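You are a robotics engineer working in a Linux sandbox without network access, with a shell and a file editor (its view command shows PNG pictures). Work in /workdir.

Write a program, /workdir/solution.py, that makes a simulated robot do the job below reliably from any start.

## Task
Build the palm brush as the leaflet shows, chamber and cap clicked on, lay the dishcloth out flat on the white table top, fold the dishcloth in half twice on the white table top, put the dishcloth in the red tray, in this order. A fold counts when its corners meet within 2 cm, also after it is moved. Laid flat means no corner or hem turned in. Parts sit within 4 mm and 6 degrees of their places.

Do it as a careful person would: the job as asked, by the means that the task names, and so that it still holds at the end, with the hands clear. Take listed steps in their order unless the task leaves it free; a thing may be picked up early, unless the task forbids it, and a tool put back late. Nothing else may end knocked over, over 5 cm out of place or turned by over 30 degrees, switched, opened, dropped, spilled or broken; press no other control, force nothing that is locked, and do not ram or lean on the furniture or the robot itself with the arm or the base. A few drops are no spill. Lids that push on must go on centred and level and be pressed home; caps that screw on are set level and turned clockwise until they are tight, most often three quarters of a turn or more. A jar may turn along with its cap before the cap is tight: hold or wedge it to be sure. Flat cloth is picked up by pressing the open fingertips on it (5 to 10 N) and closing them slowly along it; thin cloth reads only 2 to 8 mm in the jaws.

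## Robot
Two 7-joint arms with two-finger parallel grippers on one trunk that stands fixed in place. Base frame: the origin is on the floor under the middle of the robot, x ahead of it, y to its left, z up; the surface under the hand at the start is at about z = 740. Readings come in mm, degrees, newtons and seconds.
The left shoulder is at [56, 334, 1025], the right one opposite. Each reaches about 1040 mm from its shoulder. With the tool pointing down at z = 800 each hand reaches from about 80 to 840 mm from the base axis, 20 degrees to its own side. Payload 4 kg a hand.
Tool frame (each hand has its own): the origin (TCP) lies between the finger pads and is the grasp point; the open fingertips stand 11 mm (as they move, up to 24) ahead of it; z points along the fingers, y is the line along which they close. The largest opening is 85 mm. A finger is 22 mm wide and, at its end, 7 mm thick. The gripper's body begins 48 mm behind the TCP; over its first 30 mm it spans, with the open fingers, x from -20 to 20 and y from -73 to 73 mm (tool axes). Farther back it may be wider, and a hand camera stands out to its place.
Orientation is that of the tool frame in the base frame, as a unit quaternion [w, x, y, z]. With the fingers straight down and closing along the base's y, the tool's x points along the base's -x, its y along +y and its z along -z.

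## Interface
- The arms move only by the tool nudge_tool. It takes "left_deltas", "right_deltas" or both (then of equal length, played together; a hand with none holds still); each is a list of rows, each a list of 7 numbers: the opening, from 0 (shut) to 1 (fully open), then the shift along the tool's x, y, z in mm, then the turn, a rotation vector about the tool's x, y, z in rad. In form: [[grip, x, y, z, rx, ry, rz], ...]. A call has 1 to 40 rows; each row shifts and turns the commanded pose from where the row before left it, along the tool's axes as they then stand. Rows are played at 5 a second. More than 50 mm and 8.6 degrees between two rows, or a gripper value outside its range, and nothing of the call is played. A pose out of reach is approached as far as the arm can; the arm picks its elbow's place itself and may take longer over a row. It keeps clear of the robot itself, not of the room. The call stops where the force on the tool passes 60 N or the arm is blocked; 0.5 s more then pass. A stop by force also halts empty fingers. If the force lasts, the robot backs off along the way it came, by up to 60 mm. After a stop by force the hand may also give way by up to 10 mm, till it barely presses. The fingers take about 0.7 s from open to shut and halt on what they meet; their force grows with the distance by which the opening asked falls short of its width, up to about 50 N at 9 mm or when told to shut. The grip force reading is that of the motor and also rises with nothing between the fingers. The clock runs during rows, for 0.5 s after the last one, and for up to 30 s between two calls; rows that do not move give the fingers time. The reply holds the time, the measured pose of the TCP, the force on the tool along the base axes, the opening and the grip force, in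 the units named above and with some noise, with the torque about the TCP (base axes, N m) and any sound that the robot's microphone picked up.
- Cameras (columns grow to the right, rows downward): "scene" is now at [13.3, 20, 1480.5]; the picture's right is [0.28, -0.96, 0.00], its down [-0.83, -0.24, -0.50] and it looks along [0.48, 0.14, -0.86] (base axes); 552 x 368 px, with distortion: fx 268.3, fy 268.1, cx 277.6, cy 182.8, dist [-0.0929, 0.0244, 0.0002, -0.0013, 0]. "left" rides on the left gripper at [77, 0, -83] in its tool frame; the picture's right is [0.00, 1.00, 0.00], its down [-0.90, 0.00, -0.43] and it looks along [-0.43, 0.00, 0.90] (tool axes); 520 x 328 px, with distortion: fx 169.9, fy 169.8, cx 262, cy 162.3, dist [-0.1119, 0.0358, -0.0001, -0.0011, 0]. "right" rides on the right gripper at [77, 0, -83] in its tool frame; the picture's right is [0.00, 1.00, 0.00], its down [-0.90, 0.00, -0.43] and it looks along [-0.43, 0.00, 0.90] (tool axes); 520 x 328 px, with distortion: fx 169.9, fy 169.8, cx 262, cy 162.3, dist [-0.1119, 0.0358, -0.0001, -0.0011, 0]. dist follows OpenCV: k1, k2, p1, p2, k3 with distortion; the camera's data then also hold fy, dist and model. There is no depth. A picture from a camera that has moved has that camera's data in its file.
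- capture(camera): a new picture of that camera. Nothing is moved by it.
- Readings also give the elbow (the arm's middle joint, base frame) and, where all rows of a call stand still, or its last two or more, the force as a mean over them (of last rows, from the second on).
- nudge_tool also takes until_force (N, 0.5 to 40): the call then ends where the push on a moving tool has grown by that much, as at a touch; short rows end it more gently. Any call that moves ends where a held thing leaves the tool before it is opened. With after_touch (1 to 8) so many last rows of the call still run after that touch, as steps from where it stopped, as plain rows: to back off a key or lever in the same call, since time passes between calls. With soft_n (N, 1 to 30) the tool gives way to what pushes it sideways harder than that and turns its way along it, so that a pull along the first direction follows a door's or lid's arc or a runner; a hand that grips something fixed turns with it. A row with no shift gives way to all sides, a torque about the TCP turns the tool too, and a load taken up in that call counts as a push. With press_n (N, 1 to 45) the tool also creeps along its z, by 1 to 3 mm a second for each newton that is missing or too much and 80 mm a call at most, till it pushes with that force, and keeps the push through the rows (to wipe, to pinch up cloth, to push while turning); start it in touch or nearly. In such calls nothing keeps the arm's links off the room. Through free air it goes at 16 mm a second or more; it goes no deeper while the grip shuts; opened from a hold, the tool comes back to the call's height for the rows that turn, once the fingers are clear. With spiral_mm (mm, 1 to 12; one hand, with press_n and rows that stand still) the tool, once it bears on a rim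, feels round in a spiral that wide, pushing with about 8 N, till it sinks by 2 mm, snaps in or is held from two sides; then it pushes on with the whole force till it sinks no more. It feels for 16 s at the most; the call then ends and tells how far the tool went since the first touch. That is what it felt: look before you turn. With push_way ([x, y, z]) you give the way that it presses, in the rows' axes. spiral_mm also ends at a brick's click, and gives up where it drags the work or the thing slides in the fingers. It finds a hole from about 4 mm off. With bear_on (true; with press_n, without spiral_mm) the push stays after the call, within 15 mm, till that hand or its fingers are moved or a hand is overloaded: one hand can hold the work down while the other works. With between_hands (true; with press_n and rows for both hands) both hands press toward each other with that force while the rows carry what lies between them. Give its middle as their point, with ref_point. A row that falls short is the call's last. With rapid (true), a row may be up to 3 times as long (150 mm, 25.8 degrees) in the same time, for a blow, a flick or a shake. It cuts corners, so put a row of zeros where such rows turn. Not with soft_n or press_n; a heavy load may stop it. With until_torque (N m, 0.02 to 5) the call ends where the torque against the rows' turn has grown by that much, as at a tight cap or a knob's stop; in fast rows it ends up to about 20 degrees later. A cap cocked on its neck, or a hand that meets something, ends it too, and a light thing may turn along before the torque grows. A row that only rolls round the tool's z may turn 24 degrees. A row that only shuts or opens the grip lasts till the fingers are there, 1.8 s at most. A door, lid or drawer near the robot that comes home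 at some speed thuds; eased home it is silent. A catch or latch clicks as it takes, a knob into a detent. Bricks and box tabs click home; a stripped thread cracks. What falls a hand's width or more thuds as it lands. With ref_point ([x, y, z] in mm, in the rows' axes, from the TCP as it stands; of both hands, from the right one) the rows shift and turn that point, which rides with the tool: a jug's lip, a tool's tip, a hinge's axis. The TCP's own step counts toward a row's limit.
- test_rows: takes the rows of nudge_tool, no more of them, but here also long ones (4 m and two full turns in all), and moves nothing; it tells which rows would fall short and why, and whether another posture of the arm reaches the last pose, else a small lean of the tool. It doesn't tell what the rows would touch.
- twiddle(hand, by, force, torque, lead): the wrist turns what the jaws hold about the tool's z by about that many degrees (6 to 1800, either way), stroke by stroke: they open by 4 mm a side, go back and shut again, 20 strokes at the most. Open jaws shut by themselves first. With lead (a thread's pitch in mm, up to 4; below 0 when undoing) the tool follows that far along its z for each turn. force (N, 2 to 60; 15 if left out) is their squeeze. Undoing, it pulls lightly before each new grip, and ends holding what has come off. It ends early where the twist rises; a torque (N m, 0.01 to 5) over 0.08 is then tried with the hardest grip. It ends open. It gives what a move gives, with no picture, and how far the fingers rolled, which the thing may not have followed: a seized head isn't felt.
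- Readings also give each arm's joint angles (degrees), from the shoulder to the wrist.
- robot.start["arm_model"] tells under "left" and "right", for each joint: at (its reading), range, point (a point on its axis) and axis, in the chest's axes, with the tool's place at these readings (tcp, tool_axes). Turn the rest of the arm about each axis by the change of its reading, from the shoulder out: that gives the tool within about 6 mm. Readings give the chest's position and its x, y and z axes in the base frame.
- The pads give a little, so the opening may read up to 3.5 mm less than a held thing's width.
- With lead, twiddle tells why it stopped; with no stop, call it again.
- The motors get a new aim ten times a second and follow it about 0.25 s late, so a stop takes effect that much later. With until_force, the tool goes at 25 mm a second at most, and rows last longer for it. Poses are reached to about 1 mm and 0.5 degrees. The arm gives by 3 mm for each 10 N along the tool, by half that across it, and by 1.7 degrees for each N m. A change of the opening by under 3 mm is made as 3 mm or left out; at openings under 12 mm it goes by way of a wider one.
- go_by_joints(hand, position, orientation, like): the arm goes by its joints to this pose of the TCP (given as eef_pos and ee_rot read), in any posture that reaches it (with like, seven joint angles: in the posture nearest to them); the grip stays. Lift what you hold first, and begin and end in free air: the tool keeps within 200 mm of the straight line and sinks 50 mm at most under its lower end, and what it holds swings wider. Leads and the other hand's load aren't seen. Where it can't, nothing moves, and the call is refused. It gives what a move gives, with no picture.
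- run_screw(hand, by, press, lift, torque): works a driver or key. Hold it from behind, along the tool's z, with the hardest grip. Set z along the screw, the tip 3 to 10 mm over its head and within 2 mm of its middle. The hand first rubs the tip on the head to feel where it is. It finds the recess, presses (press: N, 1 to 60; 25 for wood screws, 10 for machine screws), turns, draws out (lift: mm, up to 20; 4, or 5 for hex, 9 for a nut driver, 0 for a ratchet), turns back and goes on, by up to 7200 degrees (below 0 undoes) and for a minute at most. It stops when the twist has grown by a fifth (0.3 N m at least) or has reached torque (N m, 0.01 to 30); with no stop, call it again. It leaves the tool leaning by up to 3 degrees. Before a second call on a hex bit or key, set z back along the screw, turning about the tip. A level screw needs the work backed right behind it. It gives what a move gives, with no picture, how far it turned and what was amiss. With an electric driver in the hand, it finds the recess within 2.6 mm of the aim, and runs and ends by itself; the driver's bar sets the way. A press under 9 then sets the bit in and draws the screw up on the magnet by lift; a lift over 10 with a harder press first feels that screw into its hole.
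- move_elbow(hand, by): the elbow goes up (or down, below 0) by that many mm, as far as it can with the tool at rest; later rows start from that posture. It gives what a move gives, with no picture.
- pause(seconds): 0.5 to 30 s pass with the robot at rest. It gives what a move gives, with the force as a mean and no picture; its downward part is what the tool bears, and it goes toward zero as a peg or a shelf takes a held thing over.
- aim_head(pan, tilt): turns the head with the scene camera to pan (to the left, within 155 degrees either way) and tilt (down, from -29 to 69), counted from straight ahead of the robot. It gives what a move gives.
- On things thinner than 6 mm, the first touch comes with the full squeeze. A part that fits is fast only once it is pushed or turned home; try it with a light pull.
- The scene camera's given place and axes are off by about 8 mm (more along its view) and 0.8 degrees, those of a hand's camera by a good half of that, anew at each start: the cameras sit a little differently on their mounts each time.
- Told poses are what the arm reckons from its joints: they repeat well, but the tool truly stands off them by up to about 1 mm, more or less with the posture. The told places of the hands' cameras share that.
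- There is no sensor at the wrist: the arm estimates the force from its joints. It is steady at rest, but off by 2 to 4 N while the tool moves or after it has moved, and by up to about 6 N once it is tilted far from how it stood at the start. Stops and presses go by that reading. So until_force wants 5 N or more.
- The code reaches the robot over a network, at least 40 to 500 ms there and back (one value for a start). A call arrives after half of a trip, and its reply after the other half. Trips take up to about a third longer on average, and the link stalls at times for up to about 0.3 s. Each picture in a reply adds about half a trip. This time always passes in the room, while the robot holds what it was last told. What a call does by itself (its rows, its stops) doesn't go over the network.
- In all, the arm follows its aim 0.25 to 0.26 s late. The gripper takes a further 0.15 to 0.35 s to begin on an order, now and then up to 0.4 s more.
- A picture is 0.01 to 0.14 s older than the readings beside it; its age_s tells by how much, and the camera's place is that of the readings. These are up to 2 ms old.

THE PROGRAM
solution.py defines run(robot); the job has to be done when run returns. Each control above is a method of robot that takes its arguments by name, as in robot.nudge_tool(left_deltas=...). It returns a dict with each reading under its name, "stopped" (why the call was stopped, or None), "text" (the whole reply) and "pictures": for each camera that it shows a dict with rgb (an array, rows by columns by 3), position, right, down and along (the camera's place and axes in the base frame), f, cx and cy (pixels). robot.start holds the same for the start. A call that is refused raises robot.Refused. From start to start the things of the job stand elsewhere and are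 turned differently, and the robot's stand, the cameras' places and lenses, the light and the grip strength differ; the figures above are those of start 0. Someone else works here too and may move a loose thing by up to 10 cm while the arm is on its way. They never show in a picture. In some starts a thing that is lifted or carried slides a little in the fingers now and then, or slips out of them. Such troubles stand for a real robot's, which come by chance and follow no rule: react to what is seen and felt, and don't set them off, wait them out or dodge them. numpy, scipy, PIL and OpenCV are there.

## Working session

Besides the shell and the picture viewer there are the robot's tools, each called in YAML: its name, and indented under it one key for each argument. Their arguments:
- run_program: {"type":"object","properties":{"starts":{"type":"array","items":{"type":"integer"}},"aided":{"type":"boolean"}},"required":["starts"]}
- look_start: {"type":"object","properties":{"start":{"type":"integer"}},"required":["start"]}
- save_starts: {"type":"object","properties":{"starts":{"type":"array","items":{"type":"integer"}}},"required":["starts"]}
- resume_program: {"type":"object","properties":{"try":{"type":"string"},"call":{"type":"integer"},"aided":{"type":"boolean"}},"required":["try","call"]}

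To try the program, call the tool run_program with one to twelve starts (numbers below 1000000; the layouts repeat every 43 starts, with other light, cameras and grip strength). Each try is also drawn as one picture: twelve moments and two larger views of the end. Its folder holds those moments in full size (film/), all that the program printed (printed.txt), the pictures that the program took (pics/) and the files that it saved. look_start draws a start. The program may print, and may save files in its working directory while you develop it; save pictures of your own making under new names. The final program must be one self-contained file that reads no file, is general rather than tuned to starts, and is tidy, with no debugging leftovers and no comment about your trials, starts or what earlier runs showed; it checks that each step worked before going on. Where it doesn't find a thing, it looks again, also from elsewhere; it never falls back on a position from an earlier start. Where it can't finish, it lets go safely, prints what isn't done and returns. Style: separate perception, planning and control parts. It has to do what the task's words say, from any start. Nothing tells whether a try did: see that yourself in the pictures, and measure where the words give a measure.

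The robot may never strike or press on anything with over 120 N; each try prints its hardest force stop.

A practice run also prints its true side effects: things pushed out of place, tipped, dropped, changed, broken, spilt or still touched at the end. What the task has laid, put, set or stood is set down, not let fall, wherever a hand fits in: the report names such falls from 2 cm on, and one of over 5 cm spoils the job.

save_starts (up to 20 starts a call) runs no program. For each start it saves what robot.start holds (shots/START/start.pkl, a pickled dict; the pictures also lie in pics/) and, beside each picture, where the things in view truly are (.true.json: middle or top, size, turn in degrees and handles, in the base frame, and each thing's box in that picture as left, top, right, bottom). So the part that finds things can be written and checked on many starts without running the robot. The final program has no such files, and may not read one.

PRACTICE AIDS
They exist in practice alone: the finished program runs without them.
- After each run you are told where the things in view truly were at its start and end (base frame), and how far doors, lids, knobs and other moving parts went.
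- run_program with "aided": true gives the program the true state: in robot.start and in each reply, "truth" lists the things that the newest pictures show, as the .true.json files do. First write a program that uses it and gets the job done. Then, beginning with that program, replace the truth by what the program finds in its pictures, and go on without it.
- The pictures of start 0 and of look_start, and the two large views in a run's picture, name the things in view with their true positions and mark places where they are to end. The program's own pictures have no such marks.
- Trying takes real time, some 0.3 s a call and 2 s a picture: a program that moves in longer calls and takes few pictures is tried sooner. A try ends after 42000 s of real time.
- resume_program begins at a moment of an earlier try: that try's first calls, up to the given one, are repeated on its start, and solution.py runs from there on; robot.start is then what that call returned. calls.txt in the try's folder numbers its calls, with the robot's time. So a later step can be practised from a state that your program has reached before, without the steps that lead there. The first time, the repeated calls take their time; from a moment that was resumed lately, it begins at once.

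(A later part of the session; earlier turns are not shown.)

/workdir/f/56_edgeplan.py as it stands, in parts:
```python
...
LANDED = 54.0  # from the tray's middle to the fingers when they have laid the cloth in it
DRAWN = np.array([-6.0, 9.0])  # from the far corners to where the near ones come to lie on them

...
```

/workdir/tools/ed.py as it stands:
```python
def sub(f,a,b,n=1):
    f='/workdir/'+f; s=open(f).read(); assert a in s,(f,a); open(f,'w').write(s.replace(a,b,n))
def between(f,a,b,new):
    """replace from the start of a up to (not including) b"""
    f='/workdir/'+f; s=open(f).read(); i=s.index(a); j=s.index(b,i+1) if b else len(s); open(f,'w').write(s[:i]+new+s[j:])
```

```bash
cd /workdir && cat f/72_brush.py f/30_cloth.py
```

```text
class BrushBuilder:
    """Stacks the parts in the dish: grid, head, chamber, cap."""

    def __init__(self, arms, lookout):
        self.arms, self.lookout = arms, lookout
        self.columns = np.zeros((0, 3))
        self.place = None  # of the brush
        self.dish = None  # its place when it was last seen open from above
        self.on_top = None  # the part that was last let go on the brush
        self.held = None  # the hand that holds a part, and the pose at which it took it

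    def build(self):
        for below, part in zip((DISH, DISH, HEAD, CHAMBER), BRUSH[1:]):
            persist(f"fit the {part.name}", lambda: self.fit(part, below), 5, self.let_go)
            report(f"The {part.name} is in place.")
        self.check()

    def check(self):
        try:
            persist("check the brush", self.centre, 4, self.let_go)
        except Trouble:
            report("The brush could not be seen to stand in the middle of its dish.")

    def fit(self, part, below):
        if self.on_top is part:
            self.on_top = None
            source = at_height(self.place, TABLE_Z + part.seat_height)
        else:
            source = self.survey(part, below)
        target = at_height(self.place, TABLE_Z + max(part.seat_height, 24))
        hand, take, put = plan_transfer(part, source, target, self.columns)
        centre = self.measure(hand, part, source, take.yaw, take.width)
        self.pick(hand, part, take.shifted(at_height(centre - source[:2], 0.0)))
        self.arms.rise([hand], 40)
        snaps = self.arms.snaps
        self.set_down(hand, part, below, put.shifted(-at_height(self.place, 0.0)))
        self.on_top = part
        if part.clicks and self.arms.snaps == snaps:
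            hand = self.push_home(part)
        self.place = self.measure(hand, part, at_height(self.place, TABLE_Z + part.seat_height),
                                  self.arms.pose(hand).yaw, FULL_OPEN)
        if part.clicks and self.arms.snaps == snaps:
            raise Trouble(f"the {part.name} did not click")

    def survey(self, part, below):
        """Find the brush, the next part and whatever is in the way; return the part's place."""
        self.place = self.lookout.locate(below, TABLE_Z + below.seat_height)
        source = self.lookout.locate(part, TABLE_Z, avoid=[self.place])
        view = self.lookout.overview()
        known = [(self.place, DISH.diameter / 2, DISH.height),
                 (self.place, below.diameter / 2, below.seat_height + below.height)]
        for other in BRUSH[BRUSH.index(part) + 1:]:
            place = find_part(view, other, avoid=[self.place, source])
            known += [] if place is None else [(place, other.diameter / 2, other.height)]
        self.columns = away_from(find_clutter(view), source, part.diameter / 2 + 22)
        for place, radius, height in known:
            self.columns = away_from(self.columns, place, radius + 15)
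        self.columns = np.vstack([self.columns] + [columns_of(place, radius, TABLE_Z + height)
                                                   for place, radius, height in known])
        return at_height(source, TABLE_Z)

    def measure(self, hand, part, place, yaw, width, hanging=0.0):
        """The exact centre of a part whose underside is at about this place."""
        tip_z = max(place[2] + part.height + 15, TABLE_Z + 65) + hanging
        over = max(tip_z, self.columns[:, 2].max() + 15 + hanging)
        for _ in range(3):
            pose = plan_view(hand, place[:2], tip_z, yaw, width, Obstacles(self.columns, place[:2]))
            self.arms.fly({hand: pose}, over)
            view = self.arms.look(hand)
            rough = find_part(view, part, (place[:2] - 25, place[:2] + 25), place[2])
            centre = fit_circle(view, part, place[:2] if rough is None else rough, place[2])
            if centre is None:
                break
            if norm(centre - view.position[:2]) < 14:
                return centre
            place = at_height(centre, place[2])
        raise Trouble(f"the {part.name} is not where it was seen")

    def pick(self, hand, part, take):
        arms = self.arms
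        arms.fly({hand: take.raised(38)}, over=arms.pose(hand).tip[2])
        arms.move({hand: take}, step=5.0, within=2.5, until_force=12)
        arms.settle({hand: take})
        self.held = hand, take.spread(part.diameter)
        arms.move({hand: self.held[1].opened(part.diameter - 9)})
        arms.set_width([hand], part.diameter - 9)
        if abs(arms.width(hand) - part.diameter + 0.6) > 2.5:
            raise Trouble(f"the fingers missed the {part.name}")

    def set_down(self, hand, part, below, offset):
        """Set the held part on the one below; offset is the pose for that, less the brush's place."""
        arms, width = self.arms, part.diameter - 9
        self.place = self.measure(hand, below, at_height(self.place, TABLE_Z + below.seat_height),
                                  offset.yaw, width, hanging=part.grip_height)
        if below is DISH:
            self.dish = self.place
        if not arms.holds(hand):
            raise Trouble(f"the {part.name} slipped out of the fingers")
        put = offset.shifted(at_height(self.place, 0.0)).spread(part.diameter).opened(width)
        arms.fly({hand: put.raised(30)}, over=put.tip[2] + 30)
        arms.settle({hand: put.raised(19 if part is CAP else 15)})
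        arms.press_down(hand, 7, 12)
        short = arms.pose(hand).tcp[2] - put.tcp[2]
        if short > 5.5:
            arms.rise([hand], 25)
            raise Trouble(f"the {part.name} did not go in")
        arms.set_width([hand], part.diameter + 10)
        self.held = None
        arms.rise([hand], 35)

    def push_home(self, part):
        """Push on the part's top with the fingertips; return the hand that did it."""
        arms = self.arms
        top = at_height(self.place, TABLE_Z + part.seat_height + part.height)
        hand, push = plan_push(top, 26.0 if part is CHAMBER else 6.0, self.columns)
        if norm(arms.pose(hand).tip - top) > 100:
            arms.park()
        snaps = arms.snaps
        for aside in (0, 5, -5):
            if arms.snaps == snaps:
                pose = push.shifted(at_height(toward(push.yaw) * aside, 0.0))
                arms.fly({hand: pose.raised(20)}, over=top[2] + 15)
                arms.settle({hand: pose.raised(6)})
                arms.push_until_snap(hand)
                arms.rise([hand], 20)
        return hand

    def centre(self):
        """Pushing can drag the brush sideways in its dish: slide it back to the middle."""
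        arms, seat = self.arms, at_height(self.place, TABLE_Z + CHAMBER.seat_height)
        hand, take, _ = plan_transfer(CHAMBER, seat, seat, self.columns)
        if norm(arms.pose(hand).tip - seat) > 220:
            arms.park()
        pose = plan_view(hand, self.place, BRUSH_TOP_Z + 70, take.yaw, FULL_OPEN, Obstacles(self.columns, self.place))
        arms.fly({hand: pose}, BRUSH_TOP_Z + 20)
        view = arms.look(hand)
        brush, dish = (fit_circle(view, part, self.place, TABLE_Z + part.seat_height) for part in (CHAMBER, DISH))
        if dish is None and brush is not None and norm(brush - self.dish) < 7:
            dish = self.dish  # in the shade its white rim hardly shows beside the chamber
        if brush is None or dish is None:
            self.place = self.lookout.locate(CAP, TABLE_Z + CAP.seat_height)
            raise Trouble("the brush is not where it was seen")
        self.place = dish
        if norm(dish - brush) > 1.8:
            self.pick(hand, CHAMBER, take.shifted(at_height(brush - seat[:2], 0.0)))
            arms.settle({hand: arms.pose(hand).shifted(at_height(dish - brush, 1.0))})
            self.held = None
            arms.set_width([hand], take.width)
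            arms.rise([hand], 50)
            raise Trouble(f"the brush stood {norm(dish - brush):.1f} mm off the middle")

    def let_go(self):
        """Put a part that is still held back where it was taken, and open the hand."""
        if self.held:
            (hand, take), self.held = self.held, None
            if self.arms.holds(hand):
                self.arms.fly({hand: take.raised(20).opened(self.arms.asked_width[hand])},
                              over=self.arms.pose(hand).tip[2])
                self.arms.press_down(hand, 7, 10)
            self.arms.set_width([hand], min(take.width + 16, FULL_OPEN))
            self.arms.rise([hand], 40)
@dataclass(frozen=True)
class Table:
    """The two edges of the white table top that lie near the work."""

    front: float
    right: float


def find_table(view):
    top = TopView(view, TABLE_Z, (120, -780), (640, 0), 3.0)
    white = top.shape(cv2.MORPH_OPEN, (np.hypot(top.red, top.blue) < 0.17) & (top.light > -0.75), 15)
    for patch in top.patches(white & top.seen)[:1]:
        x, y = np.moveaxis(np.where(patch[..., None], top.places, np.inf), -1, 0)
        fronts, rights = x.min(axis=0)[patch.any(axis=0)], y.min(axis=1)[patch.any(axis=1)]
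        return Table(float(np.percentile(fronts, 25)), float(np.percentile(rights, 35)))
    return None


def refine_table(views, rough):
    """The table's edges from the hands' cameras, which see the white end close by; or None."""
    along = np.arange(30, 330, 4.0)
    edges = []
    for axis, outward in enumerate(-np.eye(3)[:2]):
        points = at_height([rough.front, rough.right] + np.outer(along, np.eye(2)[1 - axis]), TABLE_Z)
        found = []
        for view in views:
            white = np.exp(view.tints[..., 1] + view.tints[..., 2])
            pixels, contrast = find_edges(view, white, points, np.tile(outward, (len(points), 1)), (26, 44)[axis])
            places = at_height(view.on_plane(pixels, TABLE_Z), TABLE_Z)
            tints = view.sample(view.project(places - 7 * outward)[None], view.tints)[0]
            found += list(places[(contrast > 0.15) & (np.abs(tints[:, :2]).max(axis=1) < 0.1) & (tints[:, 2] > -0.6), axis])
        if len(found) < 10:
            return None
        edges.append(float(np.median(found)))
    return Table(*edges)


@dataclass(frozen=True)
class Corner:
    """A point of the cloth's outline that sticks out."""

    place: np.ndarray
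    outward: np.ndarray
    quality: float  # 1 for one of the cloth's own corners lying open, 0 for a round fold
    even: bool = False  # whether two hems of the same colour meet here


@dataclass(frozen=True)
class Frame:
    """The corners of a flat or folded cloth, anticlockwise, and how far short of each the outline stays."""

    corners: np.ndarray
    cuts: np.ndarray

    @property
    def sides(self):
        return np.linalg.norm(np.roll(self.corners, -1, axis=0) - self.corners, axis=1)

    @property
    def middles(self):
        return (np.roll(self.corners, -1, axis=0) + self.corners) / 2

    def outward(self, index):
        """The way that a corner points."""
        return unit(sum(unit(self.corners[index] - self.corners[(index + step) % 4]) for step in (-1, 1)))

    def fits(self, first, second, cut):
        """Whether its sides have lengths within these ranges, in turn, and no corner lacks more than cut."""
        low, high = np.transpose([first, second] * 2)
        return bool(((low < self.sides) & (self.sides < high) & (self.cuts < cut)).all())


FAR, NEAR = {"left": 1, "right": 0}, {"left": 2, "right": 3}  # the corners of a frame along the base's y


class Cloth:
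    """The cloth's outline on the table, and its pattern."""

    def __init__(self, outline, whole, blue_at):
        self.outline = outline  # anticlockwise, a point each millimetre
        self.whole = whole  # whether all of it was in view
        self.blue_at = blue_at
        moments = cv2.moments(outline.astype(np.float32))
        self.area = moments["m00"]
        self.centre = np.array([moments["m10"], moments["m01"]]) / self.area

    def _edge(self, index, first, last):
        """The middle and direction of a stretch of the outline, and how far it strays from straight."""
        points = self.outline[np.arange(index + first, index + last) % len(self.outline)]
        middle = points.mean(axis=0)
        way = np.linalg.svd(points - middle, full_matrices=False)[2][0]
        return middle, way * np.sign(way @ (points[-1] - points[0])), np.abs((points - middle) @ left_of(way)).max()

    def _pattern_match(self, place, first, second):
        """How well the stripes between two edges agree with a corner's, and whether just one hem is pale."""
        spots = grid_of((3, 3), (66, 66), 2.0)
        blue = np.nan_to_num(self.blue_at(place + spots @ [first, second])).ravel()
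        shifts = list(itertools.product((-1, 2, STRIPE_WIDTH - 1, STRIPE_WIDTH + 2), repeat=2))
        patterns = [((spots + shift) % STRIPE_PITCH > STRIPE_WIDTH).all(axis=-1).ravel() for shift in shifts]
        matches = np.corrcoef([blue + 1e-6 * spots[..., 0].ravel(), *patterns])[0, 1:]
        return float(matches.max()), bool(np.ptp(shifts[matches.argmax()]) > STRIPE_WIDTH / 2)

    def _bend(self, index, near, far):
        """Where the stretches of outline on either side of a point meet: place, directions, turn and stray."""
        (before, coming, stray), (after, going, other) = self._edge(index, -far, -near), self._edge(index, near, far)
        place = before + coming * np.linalg.lstsq(np.array([coming, going]).T, after - before, rcond=None)[0][0]
        return place, coming, going, wrap(heading(going) - heading(coming)), max(stray, other)

    def corner_toward(self, direction):
        """The point that lies farthest this way; of a corner, the point where its edges meet."""
        index = int((self.outline @ toward(direction)).argmax())
        _, coming, _, turn, _ = self._bend(index, 3, 22)
        tip = Corner(self.outline[index], -left_of(toward(heading(coming) + turn / 2)), 0.45 * ramp(turn, 35, 90))
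        for _ in range(3):
            place, coming, going, turn, stray = self._bend(index, 10, 48)
            if not 50 < turn < 150:
                return tip
            index = int(np.linalg.norm(self.outline - place, axis=1).argmin())
        point, outward = self.outline[index], -left_of(toward(heading(coming) + turn / 2))
        cut = norm(place - point) * np.sign((place - point) @ outward)
        match, mixed = self._pattern_match(place, -coming, going)
        quality = ramp(turn, 50, 75) * ramp(cut, 20, 10) * ramp(stray, 9, 3) * (1 + 2 * ramp(match, 0.4, 0.82)) / 3
        corner = Corner(place if cut < 11 else point, outward, float(quality), match > 0.65 and not mixed)
        return max(tip, corner, key=lambda found: found.quality)

    def frame(self, line):
        """The four-sided frame that fits the outline, its first side running about along line."""
        centre, _, angle = cv2.minAreaRect(self.outline.astype(np.float32))
        angle = line + wrap(angle - line, 90)
        axes = np.array([toward(angle), toward(angle + 90)])
        local = (self.outline - centre) @ axes.T
        half, corners = np.abs(local).max(axis=0), []
        for signs in ((-1, -1), (1, -1), (1, 1), (-1, 1)):
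            inside = half - local * signs
            edges = []
            for along, across, length, breadth in ((*inside.T, *half), (*inside.T[::-1], *half[::-1])):
                near = (along > 0.2 * length) & (along < 1.1 * length) & (across < 0.7 * breadth)
                edges.append(np.polyfit(along[near], across[near], 1) if near.sum() > 8 else (0.0, 0.0))
            (slope, offset), (other_slope, other_offset) = edges
            meeting = np.linalg.lstsq([[-slope, 1], [1, -other_slope]], [offset, other_offset], rcond=None)[0]
            corners.append(centre + (half - meeting) * signs @ axes)
        return Frame(np.array(corners), cKDTree(self.outline).query(corners)[0])

    def extremes(self):
        """All corners and bulges, at least 30 mm apart."""
        found = []
        for corner in sorted(map(self.corner_toward, range(0, 360, 12)), key=lambda corner: -corner.quality):
            if all(norm(corner.place - other.place) > 30 for other in found):
                found.append(corner)
        return found

    def likeness(self, other):
        """How well two sights of the cloth agree where both show the table; near 1 if it has not moved."""
        places = grid_of(self.outline.min(axis=0) - 30, self.outline.max(axis=0) + 30, 3.0)
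        blues = np.array([cloth.blue_at(places).ravel() for cloth in (self, other)])
        blues = blues[:, np.isfinite(blues).all(axis=0)]
        return float(np.corrcoef(blues)[0, 1]) if blues.size > 200 else 0.0

    def shift_at(self, place, view):
        """How far the pattern around a place has moved by the time of a later picture; zero if it is not found."""
        reach = 18
        top = TopView(view, TABLE_Z + 3, place - 32 - reach, place + 32 + reach, 1.0)
        before = np.nan_to_num(self.blue_at(top.places[reach:-reach, reach:-reach]))
        matches = cv2.matchTemplate(blueness(top), before, cv2.TM_CCOEFF_NORMED)
        return (np.array(np.unravel_index(matches.argmax(), matches.shape)) - reach) * (matches.max() > 0.8)


def blueness(top):
    return np.minimum(top.blue - top.red, 3.5 * top.blue)


def find_cloth(views, table, cell=1.5):
    """The cloth on the table in these pictures, or None. It is deep blue with pale stripes, also along two hems."""
    tops = [TopView(view, TABLE_Z + 1, (table.front + 2, table.right - 20), (880, 360), cell) for view in views]
    top, seen = tops[0], np.any([top.seen for top in tops], axis=0)
    blue = np.min([np.where(top.seen, blueness(top), 9) for top in tops], axis=0) * seen
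    for patch in top.patches(top.shape(cv2.MORPH_CLOSE, blue > 0.45, 20))[:1]:
        if patch.sum() * cell ** 2 < 3000:
            break
        near = top.shape(cv2.MORPH_DILATE, patch, 26)
        around = (top.shape(cv2.MORPH_DILATE, patch, 60) & ~near & seen & (np.abs(blue) < 0.13)).astype(np.float32)
        bare = cv2.GaussianBlur(blue * around, (0, 0), 20 / cell) / (cv2.GaussianBlur(around, (0, 0), 20 / cell) + 1e-4)
        pale = top.shape(cv2.MORPH_OPEN, near & (cv2.GaussianBlur(blue, (0, 0), 0.8) - bare > 0.1), 4)
        hems = top.shape(cv2.MORPH_OPEN, top.shape(cv2.MORPH_CLOSE, pale, 30) & ~patch, 6)
        patch = top.shape(cv2.MORPH_CLOSE, patch | hems, 22)
        return Cloth(top.outline(patch), not (top.shape(cv2.MORPH_DILATE, patch, 8) & ~seen).any(),
                     lambda places: top.read(np.where(seen, blue, np.nan), places))
    return None
```

```bash
cd /workdir && cat f/10_geometry.py f/50_reach.py f/52_brushplan.py; cat d/full.py d/stat.py d/tl.py d/t4.py d/cloth.py d/common.py; cat tools/sm
```

```text
# ======================================================================================
# Geometry
# ======================================================================================

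POINTING_DOWN = np.diag([-1.0, 1.0, -1.0])


def norm(vector):
    return float(np.linalg.norm(vector))


def unit(vector):
    return np.asarray(vector, float) / max(norm(vector), 1e-9)


def heading(vector):
    return math.degrees(math.atan2(vector[1], vector[0]))


def toward(degrees):
    return np.array([math.cos(math.radians(degrees)), math.sin(math.radians(degrees))])


def left_of(vector):
    return np.array([-vector[1], vector[0]])


def wrap(degrees, period=360.0):
    return (degrees + period / 2) % period - period / 2


def at_height(xy, z):
    """Points of the plane, one or many, raised to height z."""
    xy = np.asarray(xy, float)[..., :2]
    return np.concatenate([xy, np.broadcast_to(z, xy.shape[:-1])[..., None]], axis=-1)


def grid_of(low, high, cell):
    """Evenly spaced points of a rectangle, x along the rows."""
    return np.stack(np.meshgrid(np.arange(low[0], high[0], cell), np.arange(low[1], high[1], cell),
                                indexing="ij"), axis=-1).astype(float)


def turning(rotation_vector):
    return cv2.Rodrigues(np.radians(np.asarray(rotation_vector, float)))[0]


def finger_reach(width):
    """How far the fingertips stand ahead of the TCP at this opening."""
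    return math.sqrt(57.15 ** 2 - (width / 2 - 5.8) ** 2) - 33.05


@dataclass(frozen=True)
class Pose:
    """A hand's place and opening.

    The hand is turned by yaw about the vertical (not wrapped, since the wrist cannot spin
    freely; at 0 its camera is on the robot's side), then its wrist leans along the
    horizontal vector lean, whose length is the angle.
    """

    tcp: np.ndarray
    yaw: float
    lean: np.ndarray = field(default_factory=lambda: np.zeros(2))
    width: float = 0.0

    @cached_property
    def axes(self):
        return turning([*left_of(self.lean), 0]) @ turning([0, 0, self.yaw]) @ POINTING_DOWN

    @property
    def tip(self):
        return self.tcp + self.axes[:, 2] * finger_reach(self.width)

    @property
    def wrist(self):
        return self.tcp - self.axes[:, 2] * WRIST_TO_TCP

    @staticmethod
    def at_tip(tip, yaw, lean=(0, 0), width=0.0):
        """The pose whose fingertips are centred on tip."""
        pose = Pose(np.asarray(tip, float), yaw, np.asarray(lean, float), width)
        return pose.shifted(-pose.axes[:, 2] * finger_reach(width))

    def shifted(self, shift):
        return replace(self, tcp=self.tcp + shift)

    def raised(self, rise):
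        return self.shifted([0, 0, rise])

    def tip_at(self, z):
        return self.raised(z - self.tip[2])

    def opened(self, width):
        """The same place for the TCP, at another opening."""
        return replace(self, width=width)

    def spread(self, width):
        """The same place for the fingertips, at another opening."""
        return Pose.at_tip(self.tip, self.yaw, self.lean, width)

    def blend(self, other, share):
        def mix(a, b):
            return a + (b - a) * share
        return Pose(mix(self.tcp, other.tcp), mix(self.yaw, other.yaw),
                    mix(self.lean, other.lean), mix(self.width, other.width))


def wrist_turn(hand, place, yaw):
    """How far this yaw winds the wrist from its stop: from 0 to about 345 degrees."""
    return SIDE[hand] * (yaw - heading(np.asarray(place)[:2] - SHOULDER[hand][:2]))


def unwound(hand, place, yaw):
    """The value of this yaw that the hand's wrist can take at this place."""
    turn = wrist_turn(hand, place, yaw)
    return yaw + SIDE[hand] * ((turn + 10) % 360 - 10 - turn)


def tool_axes(reading, hand):
    w, x, y, z = reading[hand + "_ee_rot"]
    return Rotation.from_quat([x, y, z, w]).as_matrix()
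# ======================================================================================
# Planning
# ======================================================================================

def within_reach(hand, pose):
    distance = norm(pose.wrist - SHOULDER[hand])
    return WRIST_RANGE[0] <= distance <= WRIST_RANGE[1]


def reaching(hand, pose, along=None):
    """The pose, leant about the fingertips as little as reach demands.

    It leans either way along the given line, or else along the line to the hand's shoulder.
    """
    along = unit(SHOULDER[hand][:2] - pose.tcp[:2]) if along is None else along
    tip = pose.tip
    for angle in sorted(range(-60, 61), key=abs):
        leant = Pose.at_tip(tip, pose.yaw, pose.lean + along * angle, pose.width)
        if within_reach(hand, leant) and norm(leant.lean) < 70:
            return leant
    raise Trouble(f"the {hand} hand cannot reach there")


def tip_edge(pitch):
    """The shift that puts the lowest ends of pitched fingertips where their middles were."""
    return at_height(-unit(pitch) * min(6.0, 1.5 * norm(pitch)), 0.2 * norm(pitch))


def usable_yaws(hand, place, step=15):
    """The yaws that the hand's wrist can take at a place."""
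    bearing = heading(np.asarray(place)[:2] - SHOULDER[hand][:2])
    return [bearing + SIDE[hand] * turn for turn in range(15, 321, step)]


def nearer_hand(place):
    return min(HANDS, key=lambda hand: norm(place[:2] - SHOULDER[hand][:2]))


def parked(hand):
    """Out to the side, where the hand hides nothing from the head's camera."""
    return Pose.at_tip([390, SIDE[hand] * 600, 1030], SIDE[hand] * 150, width=FULL_OPEN)


def camera_above(hand, place, tip_z, yaw, width):
    """The pose that holds the hand's camera straight above a place."""
    pose = Pose.at_tip(at_height(place + toward(yaw) * CAMERA_ON_TOOL[0], tip_z), yaw, width=width)
    for _ in range(3):
        pose = reaching(hand, Pose.at_tip(pose.tip, yaw, width=width))
        pose = pose.shifted(at_height(place - (pose.tcp + pose.axes @ CAMERA_ON_TOOL)[:2], 0.0))
    return reaching(hand, pose)


def hand_spheres(pose):
    """Spheres that cover the hand: their centres and radii."""
    half, tip = pose.width / 2, finger_reach(pose.width)
    spheres = [[*CAMERA_ON_TOOL + [0, 0, -12], 32], [0, 0, -100, 42], [0, 0, -160, 46], [0, 0, -60, 24]]
    for side in (-1, 1):
        spheres += [[x, side * (half + 4), tip - 5, 5] for x in (-6, 6)]
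        spheres += [[0, side * (half + 5), tip - 22, 11], [0, side * (half + 15), tip - 45, 14],
                    [0, side * (48 + 0.26 * half), -52, 16]]
    spheres = np.array(spheres, float)
    return pose.tcp + spheres[:, :3] @ pose.axes.T, spheres[:, 3]


def gap_between(poses):
    """The least distance between the two hands."""
    (here, radii), (there, others) = map(hand_spheres, poses.values())
    return float((np.linalg.norm(here[:, None] - there, axis=-1) - radii[:, None] - others).min())


class Obstacles:
    """Upright columns (x, y, top), and the leaflets, which lean back behind whatever is farthest."""

    def __init__(self, columns, target):
        columns = np.asarray(columns, float).reshape(-1, 3)
        self.columns = columns[np.linalg.norm(columns[:, :2] - target, axis=1) < 330]
        self.leaflet_foot = max(LEAFLET_FOOT, target[0] + 45)

    def clearance(self, pose):
        """The least distance from the hand to an obstacle, 40 mm at most."""
        centres, radii = hand_spheres(pose)
        behind = self.leaflet_foot + LEAFLET_SLOPE * (centres[:, 2] - TABLE_Z) - centres[:, 0]
        gaps = behind / math.hypot(1, LEAFLET_SLOPE)
        if len(self.columns):
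            offsets = centres[:, None] - self.columns
            offsets[..., 2] = np.maximum(offsets[..., 2], 0)
            gaps = np.minimum(gaps, np.linalg.norm(offsets, axis=-1).min(axis=1))
        return min(40.0, float((gaps - radii).min()))


def plan_view(hand, place, tip_z, yaw, width, obstacles):
    """A clear pose for looking straight down at a place, with about this yaw if possible."""
    poses = [camera_above(hand, place, tip_z, other, width) for other in [yaw, *usable_yaws(hand, place, 30)]]
    poses = [pose for pose in poses if 5 < wrist_turn(hand, pose.tcp, pose.yaw) < 330]
    return max(poses, key=lambda pose: min(obstacles.clearance(pose), 15)
               - 0.02 * abs(pose.yaw - yaw) - 0.4 * norm(pose.lean))
def plan_grip(hand, tip, pitch, width, obstacles):
    """The clearest pose at this pitch about the closing line, with its merit; None if out of reach."""
    best = None
    for yaw in usable_yaws(hand, tip):
        pose = Pose.at_tip(tip, yaw, toward(yaw) * pitch, width)
        if all(within_reach(hand, pose.raised(rise)) for rise in (0, 40)):
            merit = min(obstacles.clearance(pose), 16) - 0.004 * abs(wrist_turn(hand, tip, yaw) - 150)
            if best is None or merit > best[1]:
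                best = pose, merit
    return best


def plan_transfer(part, source, target, columns):
    """The hand and its poses for taking a part at source and setting it down upright at target.

    Both are places of the part's underside.
    """
    width = min(part.diameter + 22, FULL_OPEN)
    around = [Obstacles(away_from(columns, place, 45 if place[2] > TABLE_Z else 0), place[:2])
              for place in (source, target)]
    plans = []
    for hand in HANDS:
        for pitch in (0, 6, -6, 12, -12, 18, -18, 24, -24, 32, -32):
            lift = [0, 0, part.grip_height + 11 * math.sin(math.radians(abs(pitch))) * (part is not GRID)]
            grips = [plan_grip(hand, place + lift, pitch, width, near) for place, near in zip((source, target), around)]
            if None not in grips:
                far = max(norm(place[:2] - SHOULDER[hand][:2]) for place in (source, target))
                merit = min(grips[0][1], grips[1][1]) - 0.3 * abs(pitch) - 0.004 * far
                plans.append((merit, hand, grips[0][0], grips[1][0]))
    if not plans:
        raise Trouble(f"neither hand reaches both the {part.name} and its place")
    return max(plans, key=lambda plan: plan[0])[1:]


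def plan_push(place, width, columns):
    """The hand and its pose for pushing straight down on the top of the brush."""
    hand = nearer_hand(place)
    obstacles = Obstacles(away_from(columns, place, 45), place[:2])
    for pitch in (0, 4, -4, 8, -8, 12, -12, 18, -18, 24, -24):
        grip = plan_grip(hand, place, pitch, width, obstacles)
        if grip:
            return hand, grip[0].shifted(tip_edge(grip[0].lean))
    raise Trouble("the brush is out of reach")
_run=run
_ph=plan_hanging
def _near(p): c=cc()[:,:2]; d=np.linalg.norm(c-p,axis=1); return f"c{d.argmin()} d{d.min():.0f}"
def plan_hanging(corners,*a):
    r=_ph(corners,*a)
    if r: log('   take '+' '.join(f"{_near(k.place)} {'shal' if k.even else 'deep'}" for k in corners)+f' way {a[0]}')
    return r
_pp=plan_presses
def plan_presses(starts,ends,b):
    r=_pp(starts,ends,b)
    if DEV['F'].folds==0: log('   draw '+' '.join(f"{_near(k)} {(e-k).astype(int)}" for k,e in zip(starts,ends))+f' {bool(r)}')
    return r
_w=ClothFolder.work
def _work(s):
    DEV['F']=s; T=[TRUTH[p.name] for p in BRUSH]
    log('BRUSH '+str([(round(float(np.hypot(*(np.array(t['centre'][:2])-T[0]['centre'][:2]))),1),round(t['centre'][2]),round(t.get('tilt',0))) for t in T]))
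    pickle.dump({'table':vars(s.bench.table),'tray':vars(s.bench.tray),'brush':np.array(T[0]['centre'][:2]),'err':s.arms.mount_error},open('bench.pkl','wb'))
    _w(s)
ClothFolder.work=_work
def run(robot):
    try: _run(Spy(robot))
    except Done: log('stopped')
def resumed(robot,src):
    """a ClothFolder for a resumed try"""
    d=pickle.load(open(f'/workdir/runs/{src}_start{startno()}/bench.pkl','rb'))
    A=Arms(Spy(robot)); A.mount_error=d['err']
    L=Lookout.__new__(Lookout); L.arms=A; L.last=None
    A.look('left'); tb=TRUTH['white table top']['top']
    L.search=lambda *a: Tray(**{k:v for k,v in d['tray'].items() if k in Tray.__dataclass_fields__})
    m=ClothFolder.measure_table; ClothFolder.measure_table=lambda s: Table(tb[0]-400.5,tb[1]-695)
    F=ClothFolder(A,L,d['brush']); del L.search; ClothFolder.measure_table=m
    F.expected=np.array(TRUTH['dishcloth']['centre'][:2]); DEV['F']=F
    return F
def offs():
    c=cc(); o=np.argsort(c[:,2]); t=DEV['F'].bench.tray; T=np.eye(2)
    d=(c[o]-c[o[0]])[:,:2]@T.T
    sp=np.linalg.norm(c[:,None]-c,axis=-1).max()
    return f"SPREAD {sp:.0f} "+' '.join(f"c{k}({e[0]:.0f},{e[1]:.0f},z{z-740:.0f})" for k,e,z in zip(o,d[:,:2],c[o,2]))
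_gaps=gaps
def gaps():
    g=_gaps()
    return offs() if g.startswith('SPREAD') else g
_lk=Cloth.likeness
def _like(a,b): r=_lk(a,b); DEV['like']=r; return r
Cloth.likeness=_like
def widths():
    A=DEV['arms']; return ' '.join(f"w{A.width(h)} f{A.squeeze(h):.0f}" for h in HANDS)+f" like {DEV.pop('like',0):.2f}"
_ch=ClothHands.carry
def _carry(s,*a): log('  held '+widths()); _ch(s,*a)
ClothHands.carry=_carry
_tf=ClothHands.take_by_faces
def _take(s,hold):
    c0=DEV['c0']=cc(); far=int(np.argmax(c0[:,0]))
    try: _tf(s,hold)
    finally:
        s.arms.look('right'); log(f"  faces {widths()} over {DEV['over']} pulled {(cc()[far]-c0[far])[:2].round()}")
ClothHands.take_by_faces=_take
_sl=Folded.slide
def _slide(s,lane):
    r=_sl(s,lane); DEV['over']=s.overhangs.round()
    if r: log(f"  slide {(r[1]-r[0]).round().astype(int).tolist()} over {DEV['over']}")
    return r
Folded.slide=_slide
_pu=Arms.push_until_snap
def _push(s,h):
    n=s.calls; k=s.snaps; _pu(s,h); log(f"  push calls {s.calls-n} snap {s.snaps-k}")
Arms.push_until_snap=_push
_mt=ClothFolder.measure_table
def _m(s):
    t=_mt(s); tb=TRUTH['white table top']['top']; log(f"  table err {t.front-tb[0]+400:.1f} {t.right-tb[1]+695:.1f}"); return t
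ClothFolder.measure_table=_m
_ut=ClothFolder.update_tray
def _u(s):
    f=find_tray
    def g(*v):
        t=f(*v); T=TRUTH['red tray']
        log(f"  tray n{len(v)} "+(f"err {(t.centre-T['centre'][:2]).round()} {wrap(t.yaw-T['yaw'],90):.0f}" if t else 'none')); return t
    globals()['find_tray']=g
    try: return _ut(s)
    finally: globals()['find_tray']=f
ClothFolder.update_tray=_u

_ps=plan_squaring
def plan_squaring(f,b):
    k=f.corners; c=cc(); log(f"  diag seen {norm(k[0]-k[2])-norm(k[1]-k[3]):.0f} true {norm(c[0]-c[2])-norm(c[1]-c[3]):.0f}"); return _ps(f,b)

_sa=Cloth.shift_at
def _shift(s,p,v):
    r=_sa(s,p,v); far=int(np.argmax(cc()[:,0])); log(f"  shift seen {r} true {(cc()[far]-DEV['c0'][far])[:2].round()}"); return r
Cloth.shift_at=_shift
def tray_state(tag,both=False):
    A=DEV['arms']
    if both: A.look('left')
    A.look('right'); t=DEV['F'].bench.tray; a=wrap(t.yaw-90,90); T=np.array([toward(a),toward(a+90)]); c=cc(); p=(c[:,:2]-t.centre)@T.T
    log(f"  {tag} S{np.linalg.norm(c[:,None]-c,axis=-1).max():.0f} "+' '.join(f"{k}({p[k,0]:.0f},{p[k,1]:.0f},{c[k,2]-740:.0f})" for k in (0,3,2,1))+f" w{A.width('left')} {A.width('right')}")
_pd=ClothHands.put_down
def _put(s,hold,way):
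    if way is IN_TRAY: tray_state('landed',True)
    _pd(s,hold,way)
ClothHands.put_down=_put
def run(robot):
    F=resumed(robot,SRC); F.folds=FOLDS; F.turns=globals().get('TURNS',0)
    if FOLDS: F.lengths=np.array([[300.,300.],[150.,148.]][FOLDS-1])
    try: experiment(F) if 'experiment' in globals() else F.finish()
    except Done: log('stopped')
    except Trouble as t: log(f'trouble {t}')
def cc(): return np.array(TRUTH['dishcloth']['own_corners'])
def gaps():
    c=cc(); o=np.argsort(np.linalg.norm(c-c[0],axis=1)); d=np.linalg.norm(c[:,None]-c,axis=-1)
    if d.max()<100: return f"SPREAD {d.max():.0f} {(c[1:]-c[0])[:,:2].astype(int).tolist()}"
    if d[0,o[1]]<80: return f"gaps {(c[o[1]]-c[0]).astype(int).tolist()} {(c[o[2]]-c[o[3]]).astype(int).tolist()}"
    return f"sides {[int(norm(c[i]-c[i-1])) for i in range(4)]} z {(c[:,2]-740).astype(int).tolist()}"
def show(tag):
    t=TRUTH['dishcloth']
    log(f"{tag} open {t['lies_open']} top {t['top_z']-740:.0f} at {[int(x) for x in t['centre'][:2]]} {gaps()}")
def rel(tag):
    A=DEV['arms']; out=''
    for h in HANDS:
        p=A.pose(h); c=cc(); k=int(np.argmin(np.linalg.norm(c-p.tip,axis=1))); e=c[k]-p.tip
        out+=f" | {h[0]} "+(f"c{k} {e.round().astype(int).tolist()} " if norm(e)<60 else '')+f"w{A.width(h)} f{A.squeeze(h):.0f} l{norm(p.lean):.0f}"
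    log('  '+tag+out)
def after(cls,name,fn):
    f=getattr(cls,name)
    def g(*a,**k):
        r=f(*a,**k); fn(name); return r
    setattr(cls,name,g)
_n=ClothFolder.next_step
def _next(s,cloth):
    r=_n(s,cloth); f=cloth.frame(90); t=TRUTH['dishcloth']
    log(f"SEEN {t['lies_open']} top {t['top_z']-740:.0f} {gaps()} | a{cloth.area/296**2:.2f} {f.sides.round().astype(int).tolist()} {f.cuts.round().astype(int).tolist()} {r and r.__name__}".replace(', ',','))
    DEV['n']=DEV.get('n',0)+1
    if (r and r.__name__ in STOP) or DEV['n']>DEV.get('max',26): raise Done()
    return r
ClothFolder.next_step=_next
class Done(Exception): pass
STOP=[]
def cloth_run(robot):
    robot=Spy(robot); A=Arms(robot); L=Lookout(A)
    for h in HANDS: persist('calibrate',lambda:L.calibrate(h),3,A.park)
    F=ClothFolder(A,L,L.locate(DISH,TABLE_Z)); DEV['F']=F
    try: F.work()
    except Done: log('stopped')
    A.park()
import pickle, os, re
np.set_printoptions(precision=1,suppress=True,linewidth=200)
def startno(): return int(re.findall(r'start(\d+)',os.getcwd())[-1])
def runno(): return int(re.findall(r'(\d+)_start\d+',os.getcwd())[-1])
TRUTH={}; DEV={}
def note_truth(r):
    t=r.get('truth')
    if t is None: return
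    if isinstance(t,dict) and 'things' in t: t=t['things']
    for x in t: TRUTH[x['name']]=x
class Spy:
    """dev wrapper: records truth and pictures"""
    def __init__(s,robot):
        s.r=robot; s.start=robot.start; s.Refused=robot.Refused; s.last=dict(robot.start); s.n=0; s.calls=0; note_truth(robot.start); DEV['spy']=s
    def __getattr__(s,k):
        f=getattr(s.r,k)
        def g(**kw):
            r=f(**kw); note_truth(r); s.calls+=1
            if k=='capture':
                c=kw['camera']; s.n+=1
                pic=dict(r['pictures'][c]); pic['rgb']=np.asarray(pic['rgb'],np.uint8)
                pickle.dump({'cam':c,'pic':pic,'truth':dict(TRUTH),'err':DEV['arms'].mount_error[c].copy(),'read':{a:b for a,b in s.last.items() if a not in('pictures','truth','arm_model')}},open(f'v{s.n:03d}_{c}.pkl','wb'))
            elif k!='test_rows':
                j=lambda:[round(x) for x in s.last[kw['hand']+'_joint angles']]
                if k in('go_by_joints','move_elbow'): a=j()
                s.last.update(r)
                if k in('go_by_joints','move_elbow'): log(f"  by joints {k[0]} {kw['hand'][0]} {a}>{j()}".replace(', ',','))
                x=[x[:150] for x in r['text'].split('\n') if 'reach' in x or 'meet' in x or ('stopped' in x) or 'heard' in x]
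                if x and k!='move_elbow': log('  ! '+str(x))
            return r
        return g
def log(text):
    s=DEV['spy']; line=f"{s.last['time']:.0f} c{s.calls} v{s.n} {text}"
    with open('log.txt','a') as f: f.write(line+'\n')
def report(text): log(text)
_init=Arms.__init__
def _i(s,r): DEV['arms']=s; _init(s,r)
Arms.__init__=_i
#!/bin/bash
# sm RUN : one-paragraph summary per start
python - "$1" <<'P'
import sys,glob,re
for d in sorted(glob.glob(f'/workdir/runs/{sys.argv[1]}*')):
    o=[]
    for l in open(d+'/log.txt'):
        p=l.rstrip().split(' ',3); c,t=p[1],p[3].strip()
        if t.startswith('SEEN'):
            w=t.split(); step=w[-1]; m=re.search(r'SPREAD (\d+)',t); g=re.search(r'gaps (\S+) (\S+)',t)
            import numpy as np
            v='S'+m[1] if m and float(w[1])<.33 and step!='spread' else 'g%.0f'%max(np.linalg.norm(eval(x)) for x in g.groups()) if g and step=='fold_again' else w[1]
            o.append(f"{c}:{v}>{ {'spread':'sp','fold_once':'F1','fold_again':'F2','put_in_tray':'T','square':'sq','neaten':'n','turn':'t','smooth':'sm'}.get(step,step)}")
        elif t.startswith('BRUSH'): b=eval(t[6:]); o.append(f"B{max(x[0] for x in b)}/{b[-1][1]}")
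        elif t.startswith('draw'): o.append('d')
        elif t.startswith(('take','diag','shift','held','faces','slide','push','tray n','table err','by joints','span','landed','check the brush')) or 'is in place' in t or 'left the tool' in t or 'snap' in t or 'click' in t: pass
        else: o.append(f"[{c} {t[:70]}]")
    e=[l for l in open(d+'/printed.txt') if 'Error' in l]
    print(d.split('/')[-1],p[0]+'s',' '.join(o)[:900],e[-1][:150] if e else '')
P
```

```bash
cd /workdir && python - <<'P'
import sys; sys.path.insert(0,'tools')
from ed import *
sub('f/56_edgeplan.py','DRAWN = np.array([-6.0, 9.0])','DRAWN = np.array([-6.0, 5.0])')
P
./mk cloth full stat tl; cat f/20_view.py | head -150
```

```text
# ======================================================================================
# Perception
# ======================================================================================

class View:
    """A picture with the place of its camera; tool is the pose of the hand that carries it."""

    def __init__(self, picture, mount_error, tool=None):
        self.rgb = np.asarray(picture["rgb"], np.float32)
        self.focal = np.array([picture["f"], picture.get("fy", picture["f"])], float)
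        self.centre = np.array([picture["cx"], picture["cy"]], float)
        self.distortion = np.array(picture.get("dist", np.zeros(5)), float)
        self.told_position = np.array(picture["position"], float)
        told = np.array([picture["right"], picture["down"], picture["along"]], float).T
        self.told_axes = Rotation.from_matrix(told).as_matrix()
        self.correct(mount_error)
        self.last_row = self._gripper_rows(tool)
        self.tints = self._tints()

    def _gripper_rows(self, tool):
        """For each column, the row where the gripper may begin."""
        rows, columns = self.rgb.shape[:2]
        if tool is None:
            return np.full(columns, rows - 2.0)
        half, tip = tool.width / 2, finger_reach(tool.width) + 5
        outline = np.array([[22, -100, -50], [15, -half - 16, tip], [15, half + 16, tip], [22, 100, -50],
                            [15, 5 - half, tip], [15, half - 5, tip], [22, 0, -38]])
        u, v = self.project(tool.tcp + outline @ tool.axes.T).T
        last = np.interp(np.arange(columns), u[:4], v[:4], left=rows, right=rows)
        last[int(u[4]):int(u[5])] = v[6]
        return np.minimum(last, rows - 2.0)

    def _tints(self):
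        """Per pixel: red and blue against green, and lightness; logarithms, 0 on the table."""
        red, green, blue = np.moveaxis(np.log(cv2.GaussianBlur(self.rgb, (0, 0), 0.7) + 4), -1, 0)
        tints = np.dstack([red - green, blue - green, green])
        pixels = self.project(at_height(grid_of(*WORK_AREA, 12.0), TABLE_Z))
        table = self.sample(pixels, tints)[self.shows(pixels)]
        table = table[np.abs(table[:, :2]).max(axis=1) < 0.22]
        if len(table) < 10:
            return tints - [0, 0, np.percentile(green, 90)]
        return tints - np.median(table[table[:, 2] >= np.median(table[:, 2])], axis=0)

    def correct(self, mount_error):
        """Apply the camera's error on its mount: a shift and a turn, in its own axes."""
        self.position = self.told_position + self.told_axes @ mount_error[:3]
        self.axes = self.told_axes @ turning(mount_error[3:])

    def project(self, points):
        """Pixels (column, row) of points; far outside the picture for those out of view."""
        local = (np.asarray(points, float) - self.position) @ self.axes
        depth = np.maximum(local[..., 2], 1e-3)
        x, y = np.clip(local[..., 0] / depth, -4, 4), np.clip(local[..., 1] / depth, -4, 4)
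        k1, k2, p1, p2, k3 = self.distortion
        r2 = x * x + y * y
        gain = 1 + r2 * (k1 + r2 * (k2 + r2 * k3))
        bent = np.stack([x * gain + 2 * p1 * x * y + p2 * (r2 + 2 * x * x),
                         y * gain + 2 * p2 * x * y + p1 * (r2 + 2 * y * y)], axis=-1)
        return bent * self.focal + self.centre

    def on_plane(self, pixels, z):
        """Where the rays through these pixels meet the level plane at height z."""
        bent = (np.asarray(pixels, float).reshape(-1, 1, 2) - self.centre) / self.focal
        stop = (cv2.TERM_CRITERIA_COUNT, 25, 0)
        flat = cv2.undistortPointsIter(bent, np.eye(3), self.distortion, None, None, stop)
        rays = at_height(flat[:, 0], 1.0) @ self.axes.T
        return self.position[:2] + rays[:, :2] * ((z - self.position[2]) / rays[:, 2:])

    def sample(self, pixels, image=None):
        pixels = np.asarray(pixels, np.float32)
        return cv2.remap(self.rgb if image is None else image, pixels[..., 0], pixels[..., 1],
                         cv2.INTER_LINEAR, borderMode=cv2.BORDER_REPLICATE)

    def shows(self, pixels):
        """Which pixels lie in the picture and clear of the gripper."""
        u, v = pixels[..., 0], pixels[..., 1]
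        column = np.clip(u, 0, len(self.last_row) - 1).astype(int)
        return (u > 1) & (u < len(self.last_row) - 2) & (v > 1) & (v < self.last_row[column])


class TopView:
    """A picture redrawn as a map of the level plane at height z."""

    def __init__(self, view, z, low, high, cell):
        self.cell = cell
        self.places = grid_of(low, high, cell)
        pixels = view.project(at_height(self.places, z))
        self.seen = view.shows(pixels)
        self.tints = view.sample(pixels, view.tints)
        self.red, self.blue, self.light = np.moveaxis(self.tints, -1, 0)

    def place(self, cells):
        """Places of cells given in OpenCV's order."""
        return self.places[0, 0] + np.asarray(cells, float)[..., ::-1] * self.cell

    def read(self, values, places):
        """The values of a map at these places."""
        rows, columns = np.moveaxis((places - self.places[0, 0]) / self.cell, -1, 0).astype(np.float32)
        return cv2.remap(values.astype(np.float32), columns, rows, cv2.INTER_LINEAR)

    def ring_mean(self, values, inner, outer):
        """For each cell, the mean of the values from inner to outer mm around it."""
        count = int(outer / self.cell) + 1
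        radii = np.linalg.norm(grid_of([-count] * 2, [count + 1] * 2, 1), axis=-1) * self.cell
        ring = ((radii >= inner) & (radii <= outer)).astype(np.float32)
        seen = self.seen.astype(np.float32)
        weight = np.maximum(cv2.filter2D(seen, -1, ring), 0.7 * ring.sum())
        return cv2.filter2D(values.astype(np.float32) * seen, -1, ring) / weight

    def patches(self, mask):
        """The connected patches of a mask, largest first."""
        count, labels, stats, _ = cv2.connectedComponentsWithStats(mask.astype(np.uint8))
        order = 1 + np.argsort(-stats[1:, cv2.CC_STAT_AREA])
        return [labels == label for label in order[:8]]

    def outline(self, patch):
        """The outer edge of a patch, anticlockwise, a point each millimetre."""
        fine = cv2.resize(cv2.GaussianBlur(patch.astype(np.float32), (0, 0), 0.8), None, fx=3, fy=3) > 0.45
        contours = cv2.findContours(fine.astype(np.uint8), cv2.RETR_EXTERNAL, cv2.CHAIN_APPROX_NONE)[0]
        points = gaussian_filter1d(self.place((max(contours, key=len)[:, 0] - 1) / 3), 3, axis=0, mode="wrap")
        if cv2.contourArea(points.astype(np.float32), oriented=True) < 0:
            points = points[::-1]
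        run = np.cumsum(np.linalg.norm(points - np.roll(points, 1, axis=0), axis=1))
        return np.stack([np.interp(np.arange(run[-1]), run, axis, period=run[-1]) for axis in points.T], axis=1)

    def shape(self, operation, mask, size):
        """Open, close, grow or shrink a mask with a disc of this diameter."""
        cells = 2 * int(size / self.cell / 2) + 1
        disc = cv2.getStructuringElement(cv2.MORPH_ELLIPSE, (cells, cells))
        return cv2.morphologyEx(mask.astype(np.uint8), operation, disc).astype(bool)


def ramp(values, low, high):
    """0 at low, 1 at high, and level beyond them."""
    return np.clip((values - low) / (high - low), 0, 1)


def find_edges(view, image, points, outward, reach):
    """Along outward through each point: the pixel where the image falls most, and by how much."""
    offsets = np.linspace(-reach, reach, 49)
    pixels = view.project(points[:, None] + offsets[None, :, None] * outward[:, None])
    profiles = cv2.GaussianBlur(view.sample(pixels, image.astype(np.float32)), (9, 1), 1.5)
    falls = profiles[:, :-2] - profiles[:, 2:]
    peaks = np.maximum(falls - 0.6 * falls.max(axis=1, keepdims=True), 0)
    peaks *= np.abs(np.arange(47) - falls.argmax(axis=1)[:, None]) < 12
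    steps = (peaks * offsets[1:-1]).sum(axis=1) / np.maximum(peaks.sum(axis=1), 1e-9)
    contrast = np.where(peaks > 0, falls, 0).sum(axis=1) * view.shows(pixels).all(axis=1) / 2
    return view.project(points + steps[:, None] * outward), contrast
```

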